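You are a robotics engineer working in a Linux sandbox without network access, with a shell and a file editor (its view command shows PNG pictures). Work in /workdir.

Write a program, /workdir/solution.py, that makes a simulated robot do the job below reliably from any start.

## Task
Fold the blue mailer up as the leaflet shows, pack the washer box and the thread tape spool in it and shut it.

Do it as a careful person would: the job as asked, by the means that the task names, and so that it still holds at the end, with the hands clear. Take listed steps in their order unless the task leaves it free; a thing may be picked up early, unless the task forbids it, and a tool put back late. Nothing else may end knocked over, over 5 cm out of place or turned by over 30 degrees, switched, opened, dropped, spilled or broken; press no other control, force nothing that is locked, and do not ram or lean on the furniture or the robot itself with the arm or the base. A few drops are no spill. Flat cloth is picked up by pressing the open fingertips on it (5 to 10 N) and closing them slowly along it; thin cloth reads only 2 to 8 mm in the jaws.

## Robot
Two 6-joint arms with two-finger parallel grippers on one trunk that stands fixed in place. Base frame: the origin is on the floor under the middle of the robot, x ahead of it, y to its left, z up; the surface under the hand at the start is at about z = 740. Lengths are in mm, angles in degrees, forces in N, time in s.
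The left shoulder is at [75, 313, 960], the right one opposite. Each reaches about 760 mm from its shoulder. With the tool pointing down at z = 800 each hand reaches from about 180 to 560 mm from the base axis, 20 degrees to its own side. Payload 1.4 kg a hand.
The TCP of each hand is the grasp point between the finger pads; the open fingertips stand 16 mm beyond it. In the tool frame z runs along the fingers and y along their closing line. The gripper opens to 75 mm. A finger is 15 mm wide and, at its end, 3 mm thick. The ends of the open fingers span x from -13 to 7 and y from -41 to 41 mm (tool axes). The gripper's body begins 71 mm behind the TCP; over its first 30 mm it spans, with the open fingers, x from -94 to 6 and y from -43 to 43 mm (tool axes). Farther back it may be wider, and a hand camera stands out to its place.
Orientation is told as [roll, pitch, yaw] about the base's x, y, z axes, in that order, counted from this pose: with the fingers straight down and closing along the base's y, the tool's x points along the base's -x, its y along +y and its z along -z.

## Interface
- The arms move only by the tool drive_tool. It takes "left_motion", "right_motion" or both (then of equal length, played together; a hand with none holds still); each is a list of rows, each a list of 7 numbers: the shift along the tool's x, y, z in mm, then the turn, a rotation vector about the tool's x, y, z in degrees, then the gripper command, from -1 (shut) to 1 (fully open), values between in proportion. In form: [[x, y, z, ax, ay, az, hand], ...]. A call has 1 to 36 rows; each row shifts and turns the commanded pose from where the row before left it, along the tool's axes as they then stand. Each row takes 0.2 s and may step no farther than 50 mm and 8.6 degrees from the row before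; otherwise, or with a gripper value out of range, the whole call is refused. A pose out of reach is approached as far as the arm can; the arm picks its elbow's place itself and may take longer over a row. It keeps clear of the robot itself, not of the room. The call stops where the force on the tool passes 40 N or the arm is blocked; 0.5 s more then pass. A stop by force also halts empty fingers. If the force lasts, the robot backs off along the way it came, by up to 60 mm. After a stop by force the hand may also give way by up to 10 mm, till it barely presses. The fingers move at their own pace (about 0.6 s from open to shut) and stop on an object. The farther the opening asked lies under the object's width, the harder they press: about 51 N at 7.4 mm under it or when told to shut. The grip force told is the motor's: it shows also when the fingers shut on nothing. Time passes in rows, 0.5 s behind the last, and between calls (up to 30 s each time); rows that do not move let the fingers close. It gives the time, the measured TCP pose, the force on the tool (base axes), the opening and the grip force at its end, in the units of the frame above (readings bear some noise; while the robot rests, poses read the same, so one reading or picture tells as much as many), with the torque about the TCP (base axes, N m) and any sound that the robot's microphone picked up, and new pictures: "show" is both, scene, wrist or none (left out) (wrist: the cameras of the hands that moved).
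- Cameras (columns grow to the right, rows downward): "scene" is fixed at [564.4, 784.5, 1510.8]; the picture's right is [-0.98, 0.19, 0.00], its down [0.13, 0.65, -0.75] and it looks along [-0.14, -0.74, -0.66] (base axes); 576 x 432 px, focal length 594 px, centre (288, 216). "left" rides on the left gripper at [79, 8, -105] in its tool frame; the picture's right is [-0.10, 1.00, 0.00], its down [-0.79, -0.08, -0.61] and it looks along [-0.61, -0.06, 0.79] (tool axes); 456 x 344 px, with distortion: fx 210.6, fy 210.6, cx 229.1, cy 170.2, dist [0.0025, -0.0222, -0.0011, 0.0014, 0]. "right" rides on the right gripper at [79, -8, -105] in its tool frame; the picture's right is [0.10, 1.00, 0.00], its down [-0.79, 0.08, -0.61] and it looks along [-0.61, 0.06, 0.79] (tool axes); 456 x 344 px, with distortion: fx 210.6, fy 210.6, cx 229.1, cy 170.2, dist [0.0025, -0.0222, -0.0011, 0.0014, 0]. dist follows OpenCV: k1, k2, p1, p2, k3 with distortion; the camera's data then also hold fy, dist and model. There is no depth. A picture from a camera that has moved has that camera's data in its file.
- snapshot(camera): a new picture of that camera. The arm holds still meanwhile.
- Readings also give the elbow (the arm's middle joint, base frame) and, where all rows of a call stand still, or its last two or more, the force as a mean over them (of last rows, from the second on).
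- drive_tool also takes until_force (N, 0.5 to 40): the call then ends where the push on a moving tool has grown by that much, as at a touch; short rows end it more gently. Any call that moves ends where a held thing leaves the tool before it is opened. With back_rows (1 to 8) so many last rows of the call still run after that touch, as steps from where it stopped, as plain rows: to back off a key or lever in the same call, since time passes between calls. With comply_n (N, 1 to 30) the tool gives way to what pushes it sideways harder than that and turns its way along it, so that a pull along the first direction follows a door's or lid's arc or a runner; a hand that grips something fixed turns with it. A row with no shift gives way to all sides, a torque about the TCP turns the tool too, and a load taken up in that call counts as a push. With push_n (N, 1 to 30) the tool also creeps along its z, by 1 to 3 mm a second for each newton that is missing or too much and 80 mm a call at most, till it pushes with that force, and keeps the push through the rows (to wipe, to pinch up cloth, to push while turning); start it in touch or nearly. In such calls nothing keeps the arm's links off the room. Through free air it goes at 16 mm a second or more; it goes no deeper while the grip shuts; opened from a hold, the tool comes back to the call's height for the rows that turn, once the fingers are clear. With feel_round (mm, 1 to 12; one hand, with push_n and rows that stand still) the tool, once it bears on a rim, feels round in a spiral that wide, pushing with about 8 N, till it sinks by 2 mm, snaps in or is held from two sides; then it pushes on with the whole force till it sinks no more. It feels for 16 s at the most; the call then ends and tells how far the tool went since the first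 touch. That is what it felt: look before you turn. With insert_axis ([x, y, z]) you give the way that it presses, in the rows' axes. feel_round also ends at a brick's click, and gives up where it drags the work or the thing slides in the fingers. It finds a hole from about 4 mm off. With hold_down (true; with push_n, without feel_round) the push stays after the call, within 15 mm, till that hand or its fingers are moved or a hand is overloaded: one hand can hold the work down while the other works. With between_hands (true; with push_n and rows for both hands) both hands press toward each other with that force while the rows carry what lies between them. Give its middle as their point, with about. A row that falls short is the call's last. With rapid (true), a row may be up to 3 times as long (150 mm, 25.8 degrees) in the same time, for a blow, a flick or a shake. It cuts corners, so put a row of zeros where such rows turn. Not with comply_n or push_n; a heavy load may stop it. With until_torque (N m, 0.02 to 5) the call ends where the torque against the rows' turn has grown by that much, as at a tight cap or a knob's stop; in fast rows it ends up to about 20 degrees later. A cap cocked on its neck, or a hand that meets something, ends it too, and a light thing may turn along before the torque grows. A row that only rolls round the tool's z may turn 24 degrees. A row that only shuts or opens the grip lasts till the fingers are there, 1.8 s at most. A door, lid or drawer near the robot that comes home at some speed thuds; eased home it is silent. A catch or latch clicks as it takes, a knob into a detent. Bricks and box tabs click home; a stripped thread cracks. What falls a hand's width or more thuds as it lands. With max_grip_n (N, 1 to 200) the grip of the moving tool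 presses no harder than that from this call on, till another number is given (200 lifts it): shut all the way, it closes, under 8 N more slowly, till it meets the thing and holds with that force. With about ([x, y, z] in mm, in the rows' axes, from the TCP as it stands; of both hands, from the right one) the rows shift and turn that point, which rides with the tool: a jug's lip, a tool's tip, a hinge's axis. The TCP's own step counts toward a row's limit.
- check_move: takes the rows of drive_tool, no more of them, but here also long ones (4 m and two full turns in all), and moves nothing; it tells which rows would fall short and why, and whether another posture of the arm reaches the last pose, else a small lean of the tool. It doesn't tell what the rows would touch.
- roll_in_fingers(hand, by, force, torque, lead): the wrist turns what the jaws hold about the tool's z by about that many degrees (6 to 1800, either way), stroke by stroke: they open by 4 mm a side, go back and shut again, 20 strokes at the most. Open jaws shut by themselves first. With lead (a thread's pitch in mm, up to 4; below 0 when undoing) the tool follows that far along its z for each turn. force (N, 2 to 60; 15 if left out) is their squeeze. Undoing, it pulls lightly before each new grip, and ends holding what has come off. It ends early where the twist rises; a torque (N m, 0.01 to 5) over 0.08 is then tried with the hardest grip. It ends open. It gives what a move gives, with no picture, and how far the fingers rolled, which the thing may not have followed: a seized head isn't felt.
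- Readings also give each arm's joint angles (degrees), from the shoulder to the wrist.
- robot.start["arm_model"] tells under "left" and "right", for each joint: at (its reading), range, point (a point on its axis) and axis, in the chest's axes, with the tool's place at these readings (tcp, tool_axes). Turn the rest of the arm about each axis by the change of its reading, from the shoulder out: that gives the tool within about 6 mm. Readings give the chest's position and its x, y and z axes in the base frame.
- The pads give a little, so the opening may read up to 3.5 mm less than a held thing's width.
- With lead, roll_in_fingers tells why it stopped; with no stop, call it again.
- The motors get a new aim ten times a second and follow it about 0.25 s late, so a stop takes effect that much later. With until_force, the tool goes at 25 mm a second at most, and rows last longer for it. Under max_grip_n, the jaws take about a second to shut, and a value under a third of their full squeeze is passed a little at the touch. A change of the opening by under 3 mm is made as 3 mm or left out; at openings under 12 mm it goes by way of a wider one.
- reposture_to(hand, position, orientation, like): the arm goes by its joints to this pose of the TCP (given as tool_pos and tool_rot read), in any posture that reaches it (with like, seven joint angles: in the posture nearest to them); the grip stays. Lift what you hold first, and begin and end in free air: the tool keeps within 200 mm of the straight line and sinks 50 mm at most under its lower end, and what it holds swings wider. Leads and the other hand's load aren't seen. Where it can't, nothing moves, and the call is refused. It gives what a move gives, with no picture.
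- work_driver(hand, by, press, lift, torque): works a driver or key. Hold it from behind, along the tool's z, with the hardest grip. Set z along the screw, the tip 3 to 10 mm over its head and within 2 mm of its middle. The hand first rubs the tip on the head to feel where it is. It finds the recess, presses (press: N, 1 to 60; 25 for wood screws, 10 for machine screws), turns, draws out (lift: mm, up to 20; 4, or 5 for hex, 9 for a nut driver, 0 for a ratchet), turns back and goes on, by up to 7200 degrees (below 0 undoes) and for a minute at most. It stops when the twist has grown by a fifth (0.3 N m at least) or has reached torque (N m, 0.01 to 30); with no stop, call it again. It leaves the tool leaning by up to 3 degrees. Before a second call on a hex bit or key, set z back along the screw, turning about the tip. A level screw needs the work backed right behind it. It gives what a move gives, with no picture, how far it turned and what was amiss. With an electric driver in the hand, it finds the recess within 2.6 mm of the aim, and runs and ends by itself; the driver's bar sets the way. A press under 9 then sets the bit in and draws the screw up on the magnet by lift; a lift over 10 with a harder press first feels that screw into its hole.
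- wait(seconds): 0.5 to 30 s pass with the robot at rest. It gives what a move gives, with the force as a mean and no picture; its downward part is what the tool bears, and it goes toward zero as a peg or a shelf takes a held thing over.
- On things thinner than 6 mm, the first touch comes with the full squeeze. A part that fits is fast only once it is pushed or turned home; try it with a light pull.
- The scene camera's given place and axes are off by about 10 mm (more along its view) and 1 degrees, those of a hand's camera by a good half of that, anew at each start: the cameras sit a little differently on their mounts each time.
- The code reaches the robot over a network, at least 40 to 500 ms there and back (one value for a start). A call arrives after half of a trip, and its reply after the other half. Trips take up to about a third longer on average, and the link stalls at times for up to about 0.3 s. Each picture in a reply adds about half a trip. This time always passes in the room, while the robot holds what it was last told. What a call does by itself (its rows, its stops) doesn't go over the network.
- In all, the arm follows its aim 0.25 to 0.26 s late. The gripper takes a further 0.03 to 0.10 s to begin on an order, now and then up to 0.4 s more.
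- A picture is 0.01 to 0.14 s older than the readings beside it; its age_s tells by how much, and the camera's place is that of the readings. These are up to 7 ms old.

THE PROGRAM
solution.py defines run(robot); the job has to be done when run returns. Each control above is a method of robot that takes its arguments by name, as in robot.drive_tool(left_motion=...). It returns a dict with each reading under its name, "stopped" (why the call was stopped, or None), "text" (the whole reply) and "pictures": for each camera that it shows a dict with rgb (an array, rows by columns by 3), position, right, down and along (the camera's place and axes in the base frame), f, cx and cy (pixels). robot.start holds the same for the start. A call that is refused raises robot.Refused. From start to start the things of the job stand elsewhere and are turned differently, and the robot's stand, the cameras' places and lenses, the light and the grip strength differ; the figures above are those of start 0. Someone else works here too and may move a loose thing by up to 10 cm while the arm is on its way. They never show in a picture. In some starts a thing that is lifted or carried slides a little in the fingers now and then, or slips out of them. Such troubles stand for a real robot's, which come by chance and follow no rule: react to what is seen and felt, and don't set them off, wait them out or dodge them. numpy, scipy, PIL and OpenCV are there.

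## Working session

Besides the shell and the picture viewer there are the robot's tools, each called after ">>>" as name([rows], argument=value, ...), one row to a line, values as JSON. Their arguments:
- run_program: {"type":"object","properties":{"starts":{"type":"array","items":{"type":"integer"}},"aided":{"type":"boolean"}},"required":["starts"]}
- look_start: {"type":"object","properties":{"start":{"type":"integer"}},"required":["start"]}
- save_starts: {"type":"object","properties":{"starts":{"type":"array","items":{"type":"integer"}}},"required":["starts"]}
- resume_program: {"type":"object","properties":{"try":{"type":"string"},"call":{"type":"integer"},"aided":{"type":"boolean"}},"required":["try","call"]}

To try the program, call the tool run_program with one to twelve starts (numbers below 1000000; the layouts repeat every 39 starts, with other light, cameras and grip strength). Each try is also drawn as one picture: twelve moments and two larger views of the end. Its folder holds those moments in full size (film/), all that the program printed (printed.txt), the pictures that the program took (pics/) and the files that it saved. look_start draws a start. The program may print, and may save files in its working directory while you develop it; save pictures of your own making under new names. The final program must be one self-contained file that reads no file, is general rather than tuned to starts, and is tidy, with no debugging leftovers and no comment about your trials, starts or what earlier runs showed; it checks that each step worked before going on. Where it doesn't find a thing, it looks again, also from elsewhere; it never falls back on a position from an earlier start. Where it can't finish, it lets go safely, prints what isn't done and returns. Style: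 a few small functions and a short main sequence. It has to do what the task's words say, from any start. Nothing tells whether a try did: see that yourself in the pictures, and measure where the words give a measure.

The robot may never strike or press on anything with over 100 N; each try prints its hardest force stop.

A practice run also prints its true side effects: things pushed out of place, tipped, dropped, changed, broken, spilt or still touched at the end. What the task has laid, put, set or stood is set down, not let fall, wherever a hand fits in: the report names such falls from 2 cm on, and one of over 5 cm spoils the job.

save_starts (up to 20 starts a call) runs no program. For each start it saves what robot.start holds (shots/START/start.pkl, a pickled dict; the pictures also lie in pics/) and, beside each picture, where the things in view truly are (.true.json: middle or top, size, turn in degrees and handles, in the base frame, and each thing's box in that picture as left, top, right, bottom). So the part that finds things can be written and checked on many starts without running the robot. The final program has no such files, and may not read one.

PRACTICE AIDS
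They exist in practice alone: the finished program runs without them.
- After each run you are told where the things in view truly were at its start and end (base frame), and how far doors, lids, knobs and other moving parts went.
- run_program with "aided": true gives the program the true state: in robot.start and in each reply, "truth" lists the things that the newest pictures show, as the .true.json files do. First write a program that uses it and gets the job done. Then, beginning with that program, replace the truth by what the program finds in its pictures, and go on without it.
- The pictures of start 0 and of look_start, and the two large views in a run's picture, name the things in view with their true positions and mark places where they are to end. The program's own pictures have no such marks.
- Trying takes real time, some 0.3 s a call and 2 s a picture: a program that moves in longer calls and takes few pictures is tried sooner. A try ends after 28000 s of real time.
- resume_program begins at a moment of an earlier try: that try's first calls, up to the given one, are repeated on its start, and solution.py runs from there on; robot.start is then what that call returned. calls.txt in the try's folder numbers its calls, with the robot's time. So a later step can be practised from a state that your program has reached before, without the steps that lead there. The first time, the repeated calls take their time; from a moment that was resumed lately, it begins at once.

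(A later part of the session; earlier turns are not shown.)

>>> run_program(starts=[234,235,236,237,238,239,240,241,242,243,244,245], aided=true)

```text
start 234: the program ran to its end; ended at 550 s after 171 calls; force stops 0; side effects: none; picture: runs/079_start234/film.png
truly, at the start (base frame, mm): blue mailer middle [364.0, 16.0, 741.0], turned -137.0 degrees; washer box middle [567.0, 229.0, 749.0], turned -178.0 degrees; blue mailer inside top [366.0, 13.0, 743.0], turned -137.0 degrees; thread tape spool middle [633.0, 96.0, 748.0], turned 35.0 degrees; blue mailer right back ear middle [340.0, -118.0, 741.0], turned to 0.0 degrees (shut 90.0, open 0.0); blue mailer right outer wall middle [278.0, -65.0, 741.0], turned to -0.0 degrees (shut 90.0, open 0.0); blue mailer right wall top middle [254.0, -87.0, 741.0], turned to 0.0 degrees (shut 90.0, open 0.0); blue mailer right inner wall middle [231.0, -109.0, 741.0], turned to 0.0 degrees (shut 90.0, open 0.0); blue mailer right lid wing middle [405.0, -172.0, 741.0], turned to 0.0 degrees (shut 90.0, open 0.0); blue mailer back wall middle [421.0, -45.0, 741.0], turned to -0.0 degrees (shut 90.0, open 0.0); blue mailer right front ear middle [229.0, 1.0, 741.0], turned to -0.0 degrees (shut 90.0, open 0.0); blue mailer left front ear middle [387.0, 150.0, 741.0], turned to -0.0 degrees (shut 90.0, open 0.0); blue mailer lid middle [476.0, -104.0, 741.0], turned to -0.0 degrees (shut 90.0, open 0.0); blue mailer front wall middle [307.0, 76.0, 741.0], turned to -0.0 degrees (shut 90.0, open 0.0); blue mailer left inner wall middle [496.0, 140.0, 741.0], turned to 0.0 degrees (shut 90.0, open 0.0); blue mailer left wall top middle [473.0, 118.0, 741.0], turned to 0.0 degrees (shut 90.0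, open 0.0)
truly, at the end (base frame, mm): blue mailer middle [419.0, -17.0, 741.0], turned -89.0 degrees; washer box middle [417.0, 19.0, 752.0], turned 178.0 degrees; blue mailer inside top [423.0, -17.0, 743.0], turned -89.0 degrees; thread tape spool middle [433.0, -42.0, 751.0], turned 56.0 degrees; blue mailer right lid wing middle [475.0, -114.0, 853.0], turned to -0.8 degrees (shut 90.0, open 0.0); blue mailer right wall top middle [420.0, -102.0, 799.0], turned to 92.9 degrees (shut 90.0, open 0.0); blue mailer left lid wing middle [471.0, 82.0, 853.0], turned to 1.3 degrees (shut 90.0, open 0.0); blue mailer left wall top middle [418.0, 68.0, 799.0], turned to 92.6 degrees (shut 90.0, open 0.0); blue mailer right outer wall middle [420.0, -105.0, 771.0], turned to 89.5 degrees (shut 90.0, open 0.0); blue mailer right inner wall middle [420.0, -98.0, 771.0], turned to 86.3 degrees (shut 90.0, open 0.0); blue mailer left outer wall middle [418.0, 72.0, 771.0], turned to 89.5 degrees (shut 90.0, open 0.0); blue mailer left inner wall middle [418.0, 64.0, 771.0], turned to 86.7 degrees (shut 90.0, open 0.0); blue mailer tuck flap middle [474.0, -16.0, 930.0], turned to -0.8 degrees (shut 90.0, open 0.0); blue mailer lid middle [473.0, -16.0, 852.0], turned to 0.1 degrees (shut 90.0, open 0.0); blue mailer front wall middle [365.0, -18.0, 770.0], turned to 89.7 degrees (shut 90.0, open 0.0); blue mailer back wall middle [473.0, -16.0, 771.0], turned to 89.9 degrees (shut 90.0, open 0.0)
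truly, parts that move: blue mailer right back ear turns from 90 (shut) to 0 (open) degrees: 0 at the start, -3.6 to 152.7 on the way, 89.5 at the end; blue mailer right outer wall turns from 90 (shut) to 0 (open) degrees: -0 at the start, -0.1 to 90.4 on the way, 89.5 at the end; blue mailer right wall top turns from 90 (shut) to 0 (open) degrees: 0 at the start, 0 to 99 on the way, 92.9 at the end; blue mailer right inner wall turns from 90 (shut) to 0 (open) degrees: 0 at the start, 0 to 108.9 on the way, 86.3 at the end; blue mailer right lid wing turns from 90 (shut) to 0 (open) degrees: 0 at the start, -1.1 to 0.2 on the way, -0.8 at the end; blue mailer back wall turns from 90 (shut) to 0 (open) degrees: -0 at the start, -0.1 to 137.5 on the way, 89.9 at the end; blue mailer right front ear turns from 90 (shut) to 0 (open) degrees: -0 at the start, -4.8 to 158.9 on the way, 89.5 at the end; blue mailer left front ear turns from 90 (shut) to 0 (open) degrees: -0 at the start, -4.8 to 153 on the way, 89.5 at the end
TROUBLE fold_first_wing cannot access free variable 'rest' where it is not associated with a value in enclosing scope
TROUBLE fold_first_wing cannot access free variable 'rest' where it is not associated with a value in enclosing scope
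TROUBLE fold_first_wing cannot access free variable 'rest' where it is not associated with a value in enclosing scope
TROUBLE fold_first_wing cannot access free variable 'rest' where it is not associated with a value in enclosing scope
FAILED wingR cannot access free variable 'rest' where it is not associated with a value in enclosing scope

start 235: the program ran to its end; ended at 606 s after 203 calls; force stops 0; side effects: none; picture: runs/079_start235/film.png
truly, at the start (base frame, mm): blue mailer middle [354.0, -14.0, 741.0], turned -127.0 degrees; washer box middle [596.0, 192.0, 749.0], turned 37.0 degrees; blue mailer inside top [357.0, -17.0, 743.0], turned -127.0 degrees; thread tape spool middle [620.0, 75.0, 748.0], turned 23.0 degrees; blue mailer left front ear middle [355.0, 122.0, 741.0], turned to -0.0 degrees (shut 90.0, open 0.0); blue mailer left wall top middle [445.0, 105.0, 741.0], turned to 0.0 degrees (shut 90.0, open 0.0); blue mailer left inner wall middle [464.0, 131.0, 741.0], turned to 0.0 degrees (shut 90.0, open 0.0); blue mailer left outer wall middle [425.0, 80.0, 741.0], turned to -0.0 degrees (shut 90.0, open 0.0); blue mailer right outer wall middle [283.0, -108.0, 741.0], turned to -0.0 degrees (shut 90.0, open 0.0); blue mailer right wall top middle [264.0, -134.0, 741.0], turned to 0.0 degrees (shut 90.0, open 0.0); blue mailer right back ear middle [354.0, -150.0, 741.0], turned to 0.0 degrees (shut 90.0, open 0.0); blue mailer right inner wall middle [245.0, -159.0, 741.0], turned to 0.0 degrees (shut 90.0, open 0.0); blue mailer front wall middle [288.0, 36.0, 741.0], turned to -0.0 degrees (shut 90.0, open 0.0); blue mailer right front ear middle [224.0, -51.0, 741.0], turned to -0.0 degrees (shut 90.0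, open 0.0); blue mailer back wall middle [421.0, -64.0, 741.0], turned to -0.0 degrees (shut 90.0, open 0.0); blue mailer right lid wing middle [427.0, -192.0, 741.0], turned to 0.0 degrees (shut 90.0, open 0.0)
truly, at the end (base frame, mm): blue mailer middle [414.0, -9.0, 741.0], turned -86.0 degrees; washer box middle [411.0, 26.0, 752.0], turned 3.0 degrees; blue mailer inside top [418.0, -8.0, 743.0], turned -86.0 degrees; thread tape spool middle [432.0, -34.0, 751.0], turned 9.0 degrees; blue mailer right wall top middle [419.0, -94.0, 799.0], turned to 92.9 degrees (shut 90.0, open 0.0); blue mailer right lid wing middle [475.0, -103.0, 853.0], turned to -0.5 degrees (shut 90.0, open 0.0); blue mailer left lid wing middle [462.0, 93.0, 853.0], turned to 0.1 degrees (shut 90.0, open 0.0); blue mailer left wall top middle [408.0, 77.0, 799.0], turned to 92.9 degrees (shut 90.0, open 0.0); blue mailer right outer wall middle [420.0, -97.0, 771.0], turned to 89.5 degrees (shut 90.0, open 0.0); blue mailer right inner wall middle [419.0, -90.0, 771.0], turned to 86.3 degrees (shut 90.0, open 0.0); blue mailer left outer wall middle [408.0, 80.0, 771.0], turned to 89.5 degrees (shut 90.0, open 0.0); blue mailer left inner wall middle [409.0, 73.0, 771.0], turned to 86.4 degrees (shut 90.0, open 0.0); blue mailer front wall middle [360.0, -12.0, 770.0], turned to 89.6 degrees (shut 90.0, open 0.0); blue mailer tuck flap middle [470.0, -5.0, 930.0], turned to -1.3 degrees (shut 90.0, open 0.0); blue mailer lid middle [469.0, -5.0, 852.0], turned to -0.6 degrees (shut 90.0, open 0.0); blue mailer back wall middle [468.0, -5.0, 771.0], turned to 89.8 degrees (shut 90.0, open 0.0)
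truly, parts that move: blue mailer left front ear turns from 90 (shut) to 0 (open) degrees: -0 at the start, -4.5 to 158 on the way, 89.5 at the end; blue mailer left wall top turns from 90 (shut) to 0 (open) degrees: 0 at the start, -0.4 to 93.1 on the way, 92.9 at the end; blue mailer left inner wall turns from 90 (shut) to 0 (open) degrees: 0 at the start, 0 to 112.2 on the way, 86.4 at the end; blue mailer left outer wall turns from 90 (shut) to 0 (open) degrees: -0 at the start, -0 to 90.5 on the way, 89.5 at the end; blue mailer right outer wall turns from 90 (shut) to 0 (open) degrees: -0 at the start, -0 to 90.4 on the way, 89.5 at the end; blue mailer right wall top turns from 90 (shut) to 0 (open) degrees: 0 at the start, -0.2 to 98.3 on the way, 92.9 at the end; blue mailer right back ear turns from 90 (shut) to 0 (open) degrees: 0 at the start, -3.7 to 153 on the way, 89.5 at the end; blue mailer right inner wall turns from 90 (shut) to 0 (open) degrees: 0 at the start, 0 to 111.1 on the way, 86.3 at the end
TROUBLE clear_way the thread tape spool wasn't caught
TROUBLE fold_first_wing cannot access free variable 'rest' where it is not associated with a value in enclosing scope
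TROUBLE fold_first_wing cannot access free variable 'rest' where it is not associated with a value in enclosing scope
TROUBLE fold_first_wing cannot access free variable 'rest' where it is not associated with a value in enclosing scope
TROUBLE fold_first_wing cannot access free variable 'rest' where it is not associated with a value in enclosing scope
FAILED wingR cannot access free variable 'rest' where it is not associated with a value in enclosing scope

start 236: the program ran to its end; ended at 509 s after 178 calls; force stops 0; side effects: none; picture: runs/079_start236/film.png
truly, at the start (base frame, mm): blue mailer middle [340.0, -33.0, 741.0], turned -106.0 degrees; washer box middle [510.0, 216.0, 749.0], turned -42.0 degrees; blue mailer inside top [343.0, -34.0, 743.0], turned -106.0 degrees; thread tape spool middle [591.0, 116.0, 748.0], turned 61.0 degrees; blue mailer right outer wall middle [308.0, -146.0, 741.0], turned to -0.0 degrees (shut 90.0, open 0.0); blue mailer right wall top middle [299.0, -177.0, 741.0], turned to 0.0 degrees (shut 90.0, open 0.0); blue mailer right front ear middle [231.0, -115.0, 741.0], turned to -0.0 degrees (shut 90.0, open 0.0); blue mailer right back ear middle [389.0, -160.0, 741.0], turned to 0.0 degrees (shut 90.0, open 0.0); blue mailer front wall middle [260.0, -10.0, 741.0], turned to 0.0 degrees (shut 90.0, open 0.0); blue mailer back wall middle [420.0, -55.0, 741.0], turned to -0.0 degrees (shut 90.0, open 0.0); blue mailer right inner wall middle [290.0, -208.0, 741.0], turned to 0.0 degrees (shut 90.0, open 0.0); blue mailer right lid wing middle [472.0, -172.0, 741.0], turned to 0.0 degrees (shut 90.0, open 0.0); blue mailer lid middle [498.0, -78.0, 741.0], turned to -0.0 degrees (shut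 90.0, open 0.0); blue mailer left outer wall middle [371.0, 80.0, 741.0], turned to -0.0 degrees (shut 90.0, open 0.0); blue mailer left front ear middle [290.0, 94.0, 741.0], turned to -0.0 degrees (shut 90.0, open 0.0); blue mailer left back ear middle [448.0, 50.0, 741.0], turned to 0.0 degrees (shut 90.0, open 0.0)
truly, at the end (base frame, mm): blue mailer middle [426.0, 54.0, 741.0], turned -87.0 degrees; washer box middle [424.0, 90.0, 752.0], turned -3.0 degrees; blue mailer inside top [430.0, 54.0, 743.0], turned -87.0 degrees; thread tape spool middle [437.0, 30.0, 751.0], turned 153.0 degrees; blue mailer right lid wing middle [486.0, -41.0, 853.0], turned to -0.7 degrees (shut 90.0, open 0.0); blue mailer right wall top middle [431.0, -31.0, 799.0], turned to 93.0 degrees (shut 90.0, open 0.0); blue mailer left wall top middle [421.0, 139.0, 799.0], turned to 92.9 degrees (shut 90.0, open 0.0); blue mailer left lid wing middle [475.0, 155.0, 853.0], turned to 0.6 degrees (shut 90.0, open 0.0); blue mailer right outer wall middle [431.0, -35.0, 771.0], turned to 89.5 degrees (shut 90.0, open 0.0); blue mailer left outer wall middle [421.0, 142.0, 771.0], turned to 89.5 degrees (shut 90.0, open 0.0); blue mailer right inner wall middle [430.0, -27.0, 771.0], turned to 86.3 degrees (shut 90.0, open 0.0); blue mailer left inner wall middle [421.0, 135.0, 771.0], turned to 86.4 degrees (shut 90.0, open 0.0); blue mailer tuck flap middle [481.0, 57.0, 930.0], turned to -1.1 degrees (shut 90.0, open 0.0); blue mailer front wall middle [372.0, 51.0, 770.0], turned to 89.4 degrees (shut 90.0, open 0.0); blue mailer lid middle [480.0, 57.0, 852.0], turned to -0.2 degrees (shut 90.0, open 0.0); blue mailer back wall middle [480.0, 57.0, 771.0], turned to 89.9 degrees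 (shut 90.0, open 0.0)
truly, parts that move: blue mailer right outer wall turns from 90 (shut) to 0 (open) degrees: -0 at the start, -0.8 to 90.5 on the way, 89.5 at the end; blue mailer right wall top turns from 90 (shut) to 0 (open) degrees: 0 at the start, -0.2 to 99 on the way, 93 at the end; blue mailer right front ear turns from 90 (shut) to 0 (open) degrees: -0 at the start, -3.8 to 161.3 on the way, 89.5 at the end; blue mailer right back ear turns from 90 (shut) to 0 (open) degrees: 0 at the start, -3.7 to 156.2 on the way, 89.5 at the end; blue mailer front wall turns from 90 (shut) to 0 (open) degrees: 0 at the start, 0 to 137.5 on the way, 89.4 at the end; blue mailer back wall turns from 90 (shut) to 0 (open) degrees: -0 at the start, -0 to 137.6 on the way, 89.9 at the end; blue mailer right inner wall turns from 90 (shut) to 0 (open) degrees: 0 at the start, 0 to 107.5 on the way, 86.3 at the end; blue mailer right lid wing turns from 90 (shut) to 0 (open) degrees: 0 at the start, -1.1 to 0.3 on the way, -0.7 at the end
TROUBLE fold_first_wing cannot access free variable 'rest' where it is not associated with a value in enclosing scope
TROUBLE fold_first_wing cannot access free variable 'rest' where it is not associated with a value in enclosing scope
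TROUBLE fold_first_wing cannot access free variable 'rest' where it is not associated with a value in enclosing scope
TROUBLE fold_first_wing cannot access free variable 'rest' where it is not associated with a value in enclosing scope
FAILED wingR cannot access free variable 'rest' where it is not associated with a value in enclosing scope

start 237: the program ran to its end; ended at 604 s after 188 calls; force stops 0; side effects: none; picture: runs/079_start237/film.png
truly, at the start (base frame, mm): blue mailer middle [441.0, -101.0, 741.0], turned -108.0 degrees; washer box middle [575.0, 253.0, 749.0], turned -99.0 degrees; blue mailer inside top [445.0, -103.0, 743.0], turned -108.0 degrees; thread tape spool middle [660.0, 172.0, 748.0], turned 64.0 degrees; blue mailer right inner wall middle [383.0, -274.0, 741.0], turned to 0.0 degrees (shut 90.0, open 0.0); blue mailer right wall top middle [393.0, -243.0, 741.0], turned to 0.0 degrees (shut 90.0, open 0.0); blue mailer right outer wall middle [404.0, -213.0, 741.0], turned to -0.0 degrees (shut 90.0, open 0.0); blue mailer right back ear middle [484.0, -230.0, 741.0], turned to 0.0 degrees (shut 90.0, open 0.0); blue mailer right front ear middle [329.0, -178.0, 741.0], turned to -0.0 degrees (shut 90.0, open 0.0); blue mailer right lid wing middle [566.0, -247.0, 741.0], turned to 0.0 degrees (shut 90.0, open 0.0)
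truly, at the end (base frame, mm): blue mailer middle [393.0, -3.0, 741.0], turned -89.0 degrees; washer box middle [392.0, 32.0, 752.0], turned 2.0 degrees; blue mailer inside top [397.0, -3.0, 743.0], turned -89.0 degrees; thread tape spool middle [408.0, -27.0, 751.0], turned 75.0 degrees; blue mailer left lid wing middle [447.0, 95.0, 853.0], turned to 0.5 degrees (shut 90.0, open 0.0); blue mailer right lid wing middle [450.0, -101.0, 853.0], turned to -0.7 degrees (shut 90.0, open 0.0); blue mailer left wall top middle [393.0, 82.0, 799.0], turned to 92.5 degrees (shut 90.0, open 0.0); blue mailer right wall top middle [394.0, -88.0, 799.0], turned to 93.1 degrees (shut 90.0, open 0.0); blue mailer left outer wall middle [393.0, 85.0, 771.0], turned to 89.5 degrees (shut 90.0, open 0.0); blue mailer right outer wall middle [394.0, -92.0, 771.0], turned to 89.5 degrees (shut 90.0, open 0.0); blue mailer left inner wall middle [393.0, 78.0, 771.0], turned to 86.7 degrees (shut 90.0, open 0.0); blue mailer right inner wall middle [394.0, -85.0, 771.0], turned to 86.2 degrees (shut 90.0, open 0.0); blue mailer tuck flap middle [450.0, -3.0, 930.0], turned to -1.0 degrees (shut 90.0, open 0.0); blue mailer lid middle [448.0, -3.0, 852.0], turned to -0.5 degrees (shut 90.0, open 0.0); blue mailer front wall middle [339.0, -4.0, 770.0], turned to 89.9 degrees (shut 90.0, open 0.0); blue mailer back wall middle [448.0, -3.0, 771.0], turned to 89.8 degrees (shut 90.0, open 0.0)
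truly, parts that move: blue mailer right inner wall turns from 90 (shut) to 0 (open) degrees: 0 at the start, 0 to 101.5 on the way, 86.2 at the end; blue mailer right wall top turns from 90 (shut) to 0 (open) degrees: 0 at the start, -0.3 to 98.9 on the way, 93.1 at the end; blue mailer right outer wall turns from 90 (shut) to 0 (open) degrees: -0 at the start, -0 to 90.4 on the way, 89.5 at the end; blue mailer right back ear turns from 90 (shut) to 0 (open) degrees: 0 at the start, -3.6 to 150.1 on the way, 89.5 at the end; blue mailer right front ear turns from 90 (shut) to 0 (open) degrees: -0 at the start, -4.9 to 161.7 on the way, 89.6 at the end; blue mailer right lid wing turns from 90 (shut) to 0 (open) degrees: 0 at the start, -2.3 to 0.2 on the way, -0.7 at the end; blue mailer front wall turns from 90 (shut) to 0 (open) degrees: 0 at the start, 0 to 138.3 on the way, 89.9 at the end; blue mailer back wall turns from 90 (shut) to 0 (open) degrees: -0 at the start, -0 to 137.1 on the way, 89.8 at the end
TROUBLE fold_first_wing cannot access free variable 'rest' where it is not associated with a value in enclosing scope
TROUBLE fold_first_wing cannot access free variable 'rest' where it is not associated with a value in enclosing scope
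TROUBLE fold_first_wing cannot access free variable 'rest' where it is not associated with a value in enclosing scope
TROUBLE fold_first_wing cannot access free variable 'rest' where it is not associated with a value in enclosing scope
FAILED wingR cannot access free variable 'rest' where it is not associated with a value in enclosing scope

start 238: the program ran to its end; ended at 539 s after 190 calls; force stops 0; side effects: none; picture: runs/079_start238/film.png
truly, at the start (base frame, mm): blue mailer middle [519.0, -269.0, 741.0], turned 121.0 degrees; washer box middle [595.0, 117.0, 749.0], turned 22.0 degrees; blue mailer inside top [515.0, -271.0, 743.0], turned 121.0 degrees; thread tape spool middle [679.0, -20.0, 748.0], turned 55.0 degrees; blue mailer tuck flap middle [312.0, -395.0, 741.0], turned to -0.0 degrees (shut 90.0, open 0.0); blue mailer lid middle [378.0, -354.0, 741.0], turned to -0.0 degrees (shut 90.0, open 0.0); blue mailer left lid wing middle [429.0, -439.0, 741.0], turned to 0.0 degrees (shut 90.0, open 0.0); blue mailer right lid wing middle [327.0, -271.0, 741.0], turned to 0.0 degrees (shut 90.0, open 0.0); blue mailer back wall middle [448.0, -312.0, 741.0], turned to -0.0 degrees (shut 90.0, open 0.0); blue mailer left back ear middle [505.0, -404.0, 741.0], turned to 0.0 degrees (shut 90.0, open 0.0); blue mailer right back ear middle [393.0, -218.0, 741.0], turned to 0.0 degrees (shut 90.0, open 0.0)
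truly, at the end (base frame, mm): blue mailer middle [413.0, -83.0, 741.0], turned -97.0 degrees; washer box middle [429.0, -52.0, 752.0], turned -8.0 degrees; blue mailer inside top [417.0, -83.0, 743.0], turned -97.0 degrees; thread tape spool middle [425.0, -111.0, 751.0], turned 93.0 degrees; blue mailer right lid wing middle [455.0, -187.0, 853.0], turned to -0.7 degrees (shut 90.0, open 0.0); blue mailer right wall top middle [402.0, -167.0, 799.0], turned to 93.0 degrees (shut 90.0, open 0.0); blue mailer left lid wing middle [480.0, 8.0, 853.0], turned to 0.2 degrees (shut 90.0, open 0.0); blue mailer left wall top middle [424.0, 2.0, 799.0], turned to 93.0 degrees (shut 90.0, open 0.0); blue mailer right outer wall middle [402.0, -171.0, 771.0], turned to 89.5 degrees (shut 90.0, open 0.0); blue mailer right inner wall middle [403.0, -163.0, 771.0], turned to 86.2 degrees (shut 90.0, open 0.0); blue mailer left outer wall middle [425.0, 5.0, 771.0], turned to 89.5 degrees (shut 90.0, open 0.0); blue mailer left inner wall middle [424.0, -2.0, 771.0], turned to 86.3 degrees (shut 90.0, open 0.0); blue mailer tuck flap middle [468.0, -90.0, 930.0], turned to -1.2 degrees (shut 90.0, open 0.0); blue mailer lid middle [467.0, -90.0, 852.0], turned to -0.1 degrees (shut 90.0, open 0.0); blue mailer front wall middle [360.0, -76.0, 770.0], turned to 89.4 degrees (shut 90.0, open 0.0); blue mailer back wall middle [467.0, -90.0, 771.0], turned to 90.0 degrees (shut 90.0, open 0.0)
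truly, parts that move: blue mailer tuck flap turns from 90 (shut) to 0 (open) degrees: -0 at the start, -1.3 to 0.4 on the way, -1.2 at the end; blue mailer lid turns from 90 (shut) to 0 (open) degrees: -0 at the start, -1.2 to 3 on the way, -0.1 at the end; blue mailer left lid wing turns from 90 (shut) to 0 (open) degrees: 0 at the start, 0 to 0.3 on the way, 0.2 at the end; blue mailer right lid wing turns from 90 (shut) to 0 (open) degrees: 0 at the start, -1.5 to 1.1 on the way, -0.7 at the end; blue mailer back wall turns from 90 (shut) to 0 (open) degrees: -0 at the start, -0 to 137.8 on the way, 90 at the end; blue mailer left back ear turns from 90 (shut) to 0 (open) degrees: 0 at the start, -1.2 to 155.6 on the way, 89.5 at the end; blue mailer right back ear turns from 90 (shut) to 0 (open) degrees: 0 at the start, -4.3 to 154.3 on the way, 89.5 at the end; blue mailer right outer wall turns from 90 (shut) to 0 (open) degrees: -0 at the start, -0.2 to 90.4 on the way, 89.5 at the end
TROUBLE fold_first_wing cannot access free variable 'rest' where it is not associated with a value in enclosing scope
TROUBLE fold_first_wing cannot access free variable 'rest' where it is not associated with a value in enclosing scope
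TROUBLE fold_first_wing cannot access free variable 'rest' where it is not associated with a value in enclosing scope
TROUBLE fold_first_wing cannot access free variable 'rest' where it is not associated with a value in enclosing scope
FAILED wingR cannot access free variable 'rest' where it is not associated with a value in enclosing scope

start 239: the program ran to its end; ended at 599 s after 250 calls; force stops 0; side effects: none; picture: runs/079_start239/film.png
truly, at the start (base frame, mm): blue mailer middle [301.0, -83.0, 741.0], turned -118.0 degrees; washer box middle [473.0, 161.0, 749.0], turned -131.0 degrees; blue mailer inside top [305.0, -85.0, 743.0], turned -118.0 degrees; thread tape spool middle [521.0, 74.0, 748.0], turned 30.0 degrees; blue mailer right outer wall middle [247.0, -187.0, 741.0], turned to -0.0 degrees (shut 90.0, open 0.0); blue mailer right back ear middle [324.0, -217.0, 741.0], turned to 0.0 degrees (shut 90.0, open 0.0); blue mailer right wall top middle [232.0, -216.0, 741.0], turned to 0.0 degrees (shut 90.0, open 0.0); blue mailer back wall middle [375.0, -121.0, 741.0], turned to -0.0 degrees (shut 90.0, open 0.0); blue mailer right inner wall middle [218.0, -244.0, 741.0], turned to 0.0 degrees (shut 90.0, open 0.0); blue mailer right front ear middle [179.0, -141.0, 741.0], turned to -0.0 degrees (shut 90.0, open 0.0); blue mailer front wall middle [228.0, -44.0, 741.0], turned to 0.0 degrees (shut 90.0, open 0.0); blue mailer right lid wing middle [403.0, -246.0, 741.0], turned to 0.0 degrees (shut 90.0, open 0.0); blue mailer lid middle [447.0, -159.0, 741.0], turned to -0.0 degrees (shut 90.0, open 0.0); blue mailer left back ear middle [424.0, -24.0, 741.0], turned to 0.0 degrees (shut 90.0, open 0.0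); blue mailer left outer wall middle [356.0, 22.0, 741.0], turned to -0.0 degrees (shut 90.0, open 0.0); blue mailer left front ear middle [279.0, 51.0, 741.0], turned to -0.0 degrees (shut 90.0, open 0.0)
truly, at the end (base frame, mm): blue mailer middle [413.0, 55.0, 741.0], turned -82.0 degrees; washer box middle [418.0, 20.0, 761.0], turned -178.0 degrees; blue mailer inside top [417.0, 56.0, 743.0], turned -82.0 degrees; thread tape spool middle [423.0, 63.0, 751.0], turned 54.0 degrees; blue mailer left lid wing middle [454.0, 160.0, 853.0], turned to 0.8 degrees (shut 90.0, open 0.0); blue mailer left wall top middle [401.0, 139.0, 799.0], turned to 92.8 degrees (shut 90.0, open 0.0); blue mailer right wall top middle [425.0, -29.0, 799.0], turned to 92.9 degrees (shut 90.0, open 0.0); blue mailer right lid wing middle [482.0, -34.0, 853.0], turned to -1.0 degrees (shut 90.0, open 0.0); blue mailer left outer wall middle [400.0, 143.0, 771.0], turned to 89.5 degrees (shut 90.0, open 0.0); blue mailer right outer wall middle [425.0, -33.0, 771.0], turned to 89.5 degrees (shut 90.0, open 0.0); blue mailer left inner wall middle [401.0, 136.0, 771.0], turned to 86.5 degrees (shut 90.0, open 0.0); blue mailer right inner wall middle [424.0, -26.0, 771.0], turned to 86.3 degrees (shut 90.0, open 0.0); blue mailer tuck flap middle [470.0, 63.0, 930.0], turned to -0.9 degrees (shut 90.0, open 0.0); blue mailer front wall middle [359.0, 47.0, 770.0], turned to 89.5 degrees (shut 90.0, open 0.0); blue mailer lid middle [468.0, 63.0, 852.0], turned to -1.0 degrees (shut 90.0, open 0.0); blue mailer back wall middle [466.0, 63.0, 771.0], turned to 89.7 degrees (shut 90.0, open 0.0)
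truly, parts that move: blue mailer right outer wall turns from 90 (shut) to 0 (open) degrees: -0 at the start, -0 to 90.5 on the way, 89.5 at the end; blue mailer right back ear turns from 90 (shut) to 0 (open) degrees: 0 at the start, -3.7 to 155.9 on the way, 89.5 at the end; blue mailer right wall top turns from 90 (shut) to 0 (open) degrees: 0 at the start, -0.1 to 98.5 on the way, 92.9 at the end; blue mailer back wall turns from 90 (shut) to 0 (open) degrees: -0 at the start, -0 to 137.5 on the way, 89.7 at the end; blue mailer right inner wall turns from 90 (shut) to 0 (open) degrees: 0 at the start, 0 to 99 on the way, 86.3 at the end; blue mailer right front ear turns from 90 (shut) to 0 (open) degrees: -0 at the start, -5.5 to 159.9 on the way, 89.5 at the end; blue mailer front wall turns from 90 (shut) to 0 (open) degrees: 0 at the start, 0 to 138.6 on the way, 89.5 at the end; blue mailer right lid wing turns from 90 (shut) to 0 (open) degrees: 0 at the start, -1.9 to 0.3 on the way, -1 at the end
TROUBLE fold_first_wing cannot access free variable 'rest' where it is not associated with a value in enclosing scope
TROUBLE fold_first_wing cannot access free variable 'rest' where it is not associated with a value in enclosing scope
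TROUBLE fold_first_wing cannot access free variable 'rest' where it is not associated with a value in enclosing scope
TROUBLE fold_first_wing cannot access free variable 'rest' where it is not associated with a value in enclosing scope
FAILED wingR cannot access free variable 'rest' where it is not associated with a value in enclosing scope

start 240: the program ran to its end; ended at 571 s after 185 calls; force stops 0; side effects: none; picture: runs/079_start240/film.png
truly, at the start (base frame, mm): blue mailer middle [299.0, -219.0, 741.0], turned -46.0 degrees; washer box middle [492.0, 168.0, 749.0], turned 30.0 degrees; blue mailer inside top [302.0, -216.0, 743.0], turned -46.0 degrees; thread tape spool middle [506.0, 47.0, 748.0], turned 63.0 degrees; blue mailer right outer wall middle [380.0, -304.0, 741.0], turned to -0.0 degrees (shut 90.0, open 0.0); blue mailer right wall top middle [403.0, -327.0, 741.0], turned to 0.0 degrees (shut 90.0, open 0.0); blue mailer right front ear middle [315.0, -354.0, 741.0], turned to -0.0 degrees (shut 90.0, open 0.0); blue mailer right back ear middle [433.0, -241.0, 741.0], turned to 0.0 degrees (shut 90.0, open 0.0); blue mailer front wall middle [239.0, -277.0, 741.0], turned to 0.0 degrees (shut 90.0, open 0.0); blue mailer back wall middle [359.0, -162.0, 741.0], turned to -0.0 degrees (shut 90.0, open 0.0); blue mailer right inner wall middle [425.0, -350.0, 741.0], turned to 0.0 degrees (shut 90.0, open 0.0); blue mailer right lid wing middle [486.0, -176.0, 741.0], turned to 0.0 degrees (shut 90.0, open 0.0); blue mailer lid middle [417.0, -105.0, 741.0], turned to -0.0 degrees (shut 90.0, open 0.0); blue mailer left outer wall middle [217.0, -135.0, 741.0], turned to -0.0 degrees (shut 90.0, open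 0.0); blue mailer left front ear middle [165.0, -198.0, 741.0], turned to -0.0 degrees (shut 90.0, open 0.0); blue mailer left back ear middle [282.0, -84.0, 741.0], turned to 0.0 degrees (shut 90.0, open 0.0)
truly, at the end (base frame, mm): blue mailer middle [400.0, 6.0, 741.0], turned -88.0 degrees; washer box middle [395.0, 43.0, 752.0], turned 0.0 degrees; blue mailer inside top [404.0, 6.0, 743.0], turned -88.0 degrees; thread tape spool middle [412.0, -19.0, 751.0], turned 25.0 degrees; blue mailer right lid wing middle [458.0, -90.0, 853.0], turned to -0.7 degrees (shut 90.0, open 0.0); blue mailer right wall top middle [403.0, -79.0, 799.0], turned to 92.9 degrees (shut 90.0, open 0.0); blue mailer left lid wing middle [452.0, 106.0, 853.0], turned to 0.8 degrees (shut 90.0, open 0.0); blue mailer left wall top middle [398.0, 91.0, 799.0], turned to 92.5 degrees (shut 90.0, open 0.0); blue mailer right outer wall middle [403.0, -82.0, 771.0], turned to 89.5 degrees (shut 90.0, open 0.0); blue mailer right inner wall middle [403.0, -75.0, 771.0], turned to 86.4 degrees (shut 90.0, open 0.0); blue mailer left outer wall middle [398.0, 95.0, 771.0], turned to 89.5 degrees (shut 90.0, open 0.0); blue mailer left inner wall middle [398.0, 88.0, 771.0], turned to 86.8 degrees (shut 90.0, open 0.0); blue mailer tuck flap middle [457.0, 8.0, 930.0], turned to -1.0 degrees (shut 90.0, open 0.0); blue mailer lid middle [455.0, 8.0, 852.0], turned to -0.6 degrees (shut 90.0, open 0.0); blue mailer front wall middle [346.0, 5.0, 770.0], turned to 90.3 degrees (shut 90.0, open 0.0); blue mailer back wall middle [454.0, 8.0, 771.0], turned to 89.8 degrees (shut 90.0, open 0.0)
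truly, parts that move: blue mailer right outer wall turns from 90 (shut) to 0 (open) degrees: -0 at the start, -0 to 90.4 on the way, 89.5 at the end; blue mailer right wall top turns from 90 (shut) to 0 (open) degrees: 0 at the start, -0.1 to 99.3 on the way, 92.9 at the end; blue mailer right front ear turns from 90 (shut) to 0 (open) degrees: -0 at the start, -4.3 to 158 on the way, 89.5 at the end; blue mailer right back ear turns from 90 (shut) to 0 (open) degrees: 0 at the start, -3.7 to 151.3 on the way, 89.5 at the end; blue mailer front wall turns from 90 (shut) to 0 (open) degrees: 0 at the start, 0 to 137.8 on the way, 90.3 at the end; blue mailer back wall turns from 90 (shut) to 0 (open) degrees: -0 at the start, -0 to 137.5 on the way, 89.8 at the end; blue mailer right inner wall turns from 90 (shut) to 0 (open) degrees: 0 at the start, 0 to 108.2 on the way, 86.4 at the end; blue mailer right lid wing turns from 90 (shut) to 0 (open) degrees: 0 at the start, -2.8 to 0.5 on the way, -0.7 at the end
TROUBLE fold_first_wing cannot access free variable 'rest' where it is not associated with a value in enclosing scope
TROUBLE fold_first_wing cannot access free variable 'rest' where it is not associated with a value in enclosing scope
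TROUBLE fold_first_wing cannot access free variable 'rest' where it is not associated with a value in enclosing scope
TROUBLE fold_first_wing cannot access free variable 'rest' where it is not associated with a value in enclosing scope
FAILED wingR cannot access free variable 'rest' where it is not associated with a value in enclosing scope

start 241: the program ran to its end; ended at 481 s after 168 calls; force stops 0; side effects: none; picture: runs/079_start241/film.png
truly, at the start (base frame, mm): blue mailer middle [354.0, -116.0, 741.0], turned -115.0 degrees; washer box middle [561.0, 156.0, 749.0], turned 29.0 degrees; blue mailer inside top [357.0, -118.0, 743.0], turned -115.0 degrees; thread tape spool middle [671.0, 116.0, 748.0], turned 45.0 degrees; blue mailer front wall middle [279.0, -81.0, 741.0], turned to 0.0 degrees (shut 90.0, open 0.0); blue mailer left inner wall middle [431.0, 48.0, 741.0], turned to 0.0 degrees (shut 90.0, open 0.0); blue mailer right front ear middle [234.0, -180.0, 741.0], turned to -0.0 degrees (shut 90.0, open 0.0); blue mailer right outer wall middle [304.0, -223.0, 741.0], turned to -0.0 degrees (shut 90.0, open 0.0); blue mailer left front ear middle [326.0, 17.0, 741.0], turned to -0.0 degrees (shut 90.0, open 0.0); blue mailer left wall top middle [417.0, 20.0, 741.0], turned to 0.0 degrees (shut 90.0, open 0.0); blue mailer back wall middle [429.0, -151.0, 741.0], turned to -0.0 degrees (shut 90.0, open 0.0); blue mailer right wall top middle [290.0, -252.0, 741.0], turned to 0.0 degrees (shut 90.0, open 0.0); blue mailer left outer wall middle [404.0, -10.0, 741.0], turned to -0.0 degrees (shut 90.0, open 0.0); blue mailer right back ear middle [382.0, -249.0, 741.0], turned to 0.0 degrees (shut 90.0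, open 0.0); blue mailer right inner wall middle [277.0, -281.0, 741.0], turned to 0.0 degrees (shut 90.0, open 0.0); blue mailer left back ear middle [474.0, -52.0, 741.0], turned to 0.0 degrees (shut 90.0, open 0.0)
truly, at the end (base frame, mm): blue mailer middle [408.0, -7.0, 741.0], turned -90.0 degrees; washer box middle [407.0, 28.0, 752.0], turned 1.0 degrees; blue mailer inside top [412.0, -7.0, 743.0], turned -90.0 degrees; thread tape spool middle [424.0, -32.0, 751.0], turned 65.0 degrees; blue mailer left lid wing middle [462.0, 92.0, 853.0], turned to 1.5 degrees (shut 90.0, open 0.0); blue mailer right lid wing middle [464.0, -105.0, 853.0], turned to -0.7 degrees (shut 90.0, open 0.0); blue mailer left wall top middle [407.0, 78.0, 799.0], turned to 92.6 degrees (shut 90.0, open 0.0); blue mailer right wall top middle [409.0, -92.0, 799.0], turned to 93.3 degrees (shut 90.0, open 0.0); blue mailer left outer wall middle [407.0, 82.0, 771.0], turned to 89.5 degrees (shut 90.0, open 0.0); blue mailer right outer wall middle [409.0, -95.0, 771.0], turned to 89.5 degrees (shut 90.0, open 0.0); blue mailer left inner wall middle [408.0, 75.0, 771.0], turned to 86.7 degrees (shut 90.0, open 0.0); blue mailer right inner wall middle [409.0, -88.0, 771.0], turned to 86.0 degrees (shut 90.0, open 0.0); blue mailer tuck flap middle [465.0, -6.0, 930.0], turned to -1.1 degrees (shut 90.0, open 0.0); blue mailer lid middle [463.0, -6.0, 852.0], turned to -0.5 degrees (shut 90.0, open 0.0); blue mailer front wall middle [354.0, -7.0, 770.0], turned to 89.7 degrees (shut 90.0, open 0.0); blue mailer back wall middle [462.0, -6.0, 771.0], turned to 89.8 degrees (shut 90.0, open 0.0)
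truly, parts that move: blue mailer front wall turns from 90 (shut) to 0 (open) degrees: 0 at the start, 0 to 138.4 on the way, 89.7 at the end; blue mailer left inner wall turns from 90 (shut) to 0 (open) degrees: 0 at the start, 0 to 106 on the way, 86.7 at the end; blue mailer right front ear turns from 90 (shut) to 0 (open) degrees: -0 at the start, -5.1 to 162.3 on the way, 89.5 at the end; blue mailer right outer wall turns from 90 (shut) to 0 (open) degrees: -0 at the start, -0 to 90.4 on the way, 89.5 at the end; blue mailer left front ear turns from 90 (shut) to 0 (open) degrees: -0 at the start, -5.1 to 151.4 on the way, 89.5 at the end; blue mailer left wall top turns from 90 (shut) to 0 (open) degrees: 0 at the start, -0.2 to 94.2 on the way, 92.6 at the end; blue mailer back wall turns from 90 (shut) to 0 (open) degrees: -0 at the start, -0 to 137.5 on the way, 89.8 at the end; blue mailer right wall top turns from 90 (shut) to 0 (open) degrees: 0 at the start, -0.2 to 99.1 on the way, 93.3 at the end
TROUBLE fold_first_wing cannot access free variable 'rest' where it is not associated with a value in enclosing scope
TROUBLE fold_first_wing cannot access free variable 'rest' where it is not associated with a value in enclosing scope
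TROUBLE fold_first_wing cannot access free variable 'rest' where it is not associated with a value in enclosing scope
TROUBLE fold_first_wing cannot access free variable 'rest' where it is not associated with a value in enclosing scope
FAILED wingR cannot access free variable 'rest' where it is not associated with a value in enclosing scope

start 242: the program ran to its end; ended at 535 s after 190 calls; force stops 0; side effects: none; picture: runs/079_start242/film.png
truly, at the start (base frame, mm): blue mailer middle [454.0, -163.0, 741.0], turned 119.0 degrees; washer box middle [559.0, 99.0, 749.0], turned -47.0 degrees; blue mailer inside top [451.0, -165.0, 743.0], turned 119.0 degrees; thread tape spool middle [618.0, -4.0, 748.0], turned 59.0 degrees; blue mailer back wall middle [382.0, -203.0, 741.0], turned to -0.0 degrees (shut 90.0, open 0.0); blue mailer lid middle [311.0, -243.0, 741.0], turned to -0.0 degrees (shut 90.0, open 0.0); blue mailer right back ear middle [330.0, -108.0, 741.0], turned to 0.0 degrees (shut 90.0, open 0.0); blue mailer right lid wing middle [262.0, -158.0, 741.0], turned to 0.0 degrees (shut 90.0, open 0.0); blue mailer right outer wall middle [397.0, -60.0, 741.0], turned to -0.0 degrees (shut 90.0, open 0.0); blue mailer tuck flap middle [244.0, -282.0, 741.0], turned to -0.0 degrees (shut 90.0, open 0.0); blue mailer left back ear middle [437.0, -297.0, 741.0], turned to 0.0 degrees (shut 90.0, open 0.0); blue mailer left lid wing middle [359.0, -329.0, 741.0], turned to 0.0 degrees (shut 90.0, open 0.0); blue mailer right wall top middle [381.0, -32.0, 741.0], turned to 0.0 degrees (shut 90.0, open 0.0); blue mailer right inner wall middle [365.0, -4.0, 741.0], turned to 0.0 degrees (shut 90.0, open 0.0); blue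 mailer left outer wall middle [512.0, -265.0, 741.0], turned to -0.0 degrees (shut 90.0, open 0.0); blue mailer front wall middle [526.0, -122.0, 741.0], turned to 0.0 degrees (shut 90.0, open 0.0)
truly, at the end (base frame, mm): blue mailer middle [416.0, -9.0, 741.0], turned -91.0 degrees; washer box middle [420.0, 29.0, 752.0], turned -3.0 degrees; blue mailer inside top [420.0, -9.0, 743.0], turned -91.0 degrees; thread tape spool middle [428.0, -33.0, 751.0], turned 74.0 degrees; blue mailer right lid wing middle [468.0, -108.0, 853.0], turned to -0.7 degrees (shut 90.0, open 0.0); blue mailer right wall top middle [414.0, -94.0, 799.0], turned to 93.0 degrees (shut 90.0, open 0.0); blue mailer left lid wing middle [473.0, 88.0, 853.0], turned to -0.1 degrees (shut 90.0, open 0.0); blue mailer left wall top middle [418.0, 77.0, 799.0], turned to 93.2 degrees (shut 90.0, open 0.0); blue mailer right outer wall middle [413.0, -97.0, 771.0], turned to 89.5 degrees (shut 90.0, open 0.0); blue mailer left outer wall middle [418.0, 80.0, 771.0], turned to 89.5 degrees (shut 90.0, open 0.0); blue mailer right inner wall middle [414.0, -90.0, 771.0], turned to 86.3 degrees (shut 90.0, open 0.0); blue mailer left inner wall middle [418.0, 73.0, 771.0], turned to 86.1 degrees (shut 90.0, open 0.0); blue mailer tuck flap middle [472.0, -10.0, 930.0], turned to -0.9 degrees (shut 90.0, open 0.0); blue mailer lid middle [471.0, -10.0, 852.0], turned to -0.1 degrees (shut 90.0, open 0.0); blue mailer front wall middle [362.0, -7.0, 770.0], turned to 90.0 degrees (shut 90.0, open 0.0); blue mailer back wall middle [470.0, -10.0, 771.0], turned to 89.6 degrees (shut 90.0, open 0.0)
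truly, parts that move: blue mailer back wall turns from 90 (shut) to 0 (open) degrees: -0 at the start, -0 to 137.5 on the way, 89.6 at the end; blue mailer lid turns from 90 (shut) to 0 (open) degrees: -0 at the start, -0.6 to 3 on the way, -0.1 at the end; blue mailer right back ear turns from 90 (shut) to 0 (open) degrees: 0 at the start, -3.7 to 155.2 on the way, 89.5 at the end; blue mailer right lid wing turns from 90 (shut) to 0 (open) degrees: 0 at the start, -0.8 to 0.7 on the way, -0.7 at the end; blue mailer right outer wall turns from 90 (shut) to 0 (open) degrees: -0 at the start, -0.9 to 90.4 on the way, 89.5 at the end; blue mailer tuck flap turns from 90 (shut) to 0 (open) degrees: -0 at the start, -0.9 to 0.4 on the way, -0.9 at the end; blue mailer left back ear turns from 90 (shut) to 0 (open) degrees: 0 at the start, -1.2 to 152.4 on the way, 89.5 at the end; blue mailer left lid wing turns from 90 (shut) to 0 (open) degrees: 0 at the start, -1.3 to 0.1 on the way, -0.1 at the end
TROUBLE fold_first_wing cannot access free variable 'rest' where it is not associated with a value in enclosing scope
TROUBLE fold_first_wing cannot access free variable 'rest' where it is not associated with a value in enclosing scope
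TROUBLE fold_first_wing cannot access free variable 'rest' where it is not associated with a value in enclosing scope
TROUBLE fold_first_wing cannot access free variable 'rest' where it is not associated with a value in enclosing scope
FAILED wingR cannot access free variable 'rest' where it is not associated with a value in enclosing scope

start 243: the program ran to its end; ended at 505 s after 165 calls; force stops 0; side effects: none; picture: runs/079_start243/film.png
truly, at the start (base frame, mm): blue mailer middle [386.0, 10.0, 741.0], turned -135.0 degrees; washer box middle [566.0, 293.0, 749.0], turned -117.0 degrees; blue mailer inside top [389.0, 7.0, 743.0], turned -135.0 degrees; thread tape spool middle [629.0, 184.0, 748.0], turned 45.0 degrees; blue mailer right outer wall middle [303.0, -73.0, 741.0], turned to -0.0 degrees (shut 90.0, open 0.0); blue mailer right wall top middle [280.0, -96.0, 741.0], turned to 0.0 degrees (shut 90.0, open 0.0); blue mailer right back ear middle [367.0, -124.0, 741.0], turned to 0.0 degrees (shut 90.0, open 0.0); blue mailer right inner wall middle [257.0, -118.0, 741.0], turned to 0.0 degrees (shut 90.0, open 0.0); blue mailer right front ear middle [251.0, -9.0, 741.0], turned to -0.0 degrees (shut 90.0, open 0.0); blue mailer back wall middle [445.0, -49.0, 741.0], turned to -0.0 degrees (shut 90.0, open 0.0); blue mailer front wall middle [327.0, 69.0, 741.0], turned to 0.0 degrees (shut 90.0, open 0.0); blue mailer right lid wing middle [433.0, -176.0, 741.0], turned to 0.0 degrees (shut 90.0, open 0.0); blue mailer lid middle [502.0, -106.0, 741.0], turned to -0.0 degrees (shut 90.0, open 0.0); blue mailer left outer wall middle [469.0, 93.0, 741.0], turned to -0.0 degrees (shut 90.0, open 0.0); blue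 mailer left back ear middle [520.0, 29.0, 741.0], turned to 0.0 degrees (shut 90.0, open 0.0); blue mailer left front ear middle [405.0, 145.0, 741.0], turned to -0.0 degrees (shut 90.0, open 0.0)
truly, at the end (base frame, mm): blue mailer middle [397.0, -9.0, 741.0], turned -93.0 degrees; washer box middle [396.0, 26.0, 752.0], turned 175.0 degrees; blue mailer inside top [401.0, -9.0, 743.0], turned -93.0 degrees; thread tape spool middle [399.0, -34.0, 751.0], turned 63.0 degrees; blue mailer right lid wing middle [446.0, -110.0, 853.0], turned to -0.7 degrees (shut 90.0, open 0.0); blue mailer right wall top middle [392.0, -94.0, 799.0], turned to 93.1 degrees (shut 90.0, open 0.0); blue mailer left lid wing middle [456.0, 86.0, 853.0], turned to 0.3 degrees (shut 90.0, open 0.0); blue mailer left wall top middle [402.0, 76.0, 799.0], turned to 93.0 degrees (shut 90.0, open 0.0); blue mailer right outer wall middle [392.0, -97.0, 771.0], turned to 89.5 degrees (shut 90.0, open 0.0); blue mailer right inner wall middle [393.0, -90.0, 771.0], turned to 86.2 degrees (shut 90.0, open 0.0); blue mailer left outer wall middle [402.0, 80.0, 771.0], turned to 89.5 degrees (shut 90.0, open 0.0); blue mailer left inner wall middle [401.0, 73.0, 771.0], turned to 86.3 degrees (shut 90.0, open 0.0); blue mailer tuck flap middle [452.0, -12.0, 930.0], turned to -1.1 degrees (shut 90.0, open 0.0); blue mailer lid middle [451.0, -12.0, 852.0], turned to -0.3 degrees (shut 90.0, open 0.0); blue mailer front wall middle [343.0, -6.0, 770.0], turned to 89.4 degrees (shut 90.0, open 0.0); blue mailer back wall middle [451.0, -12.0, 771.0], turned to 90.0 degrees (shut 90.0, open 0.0)
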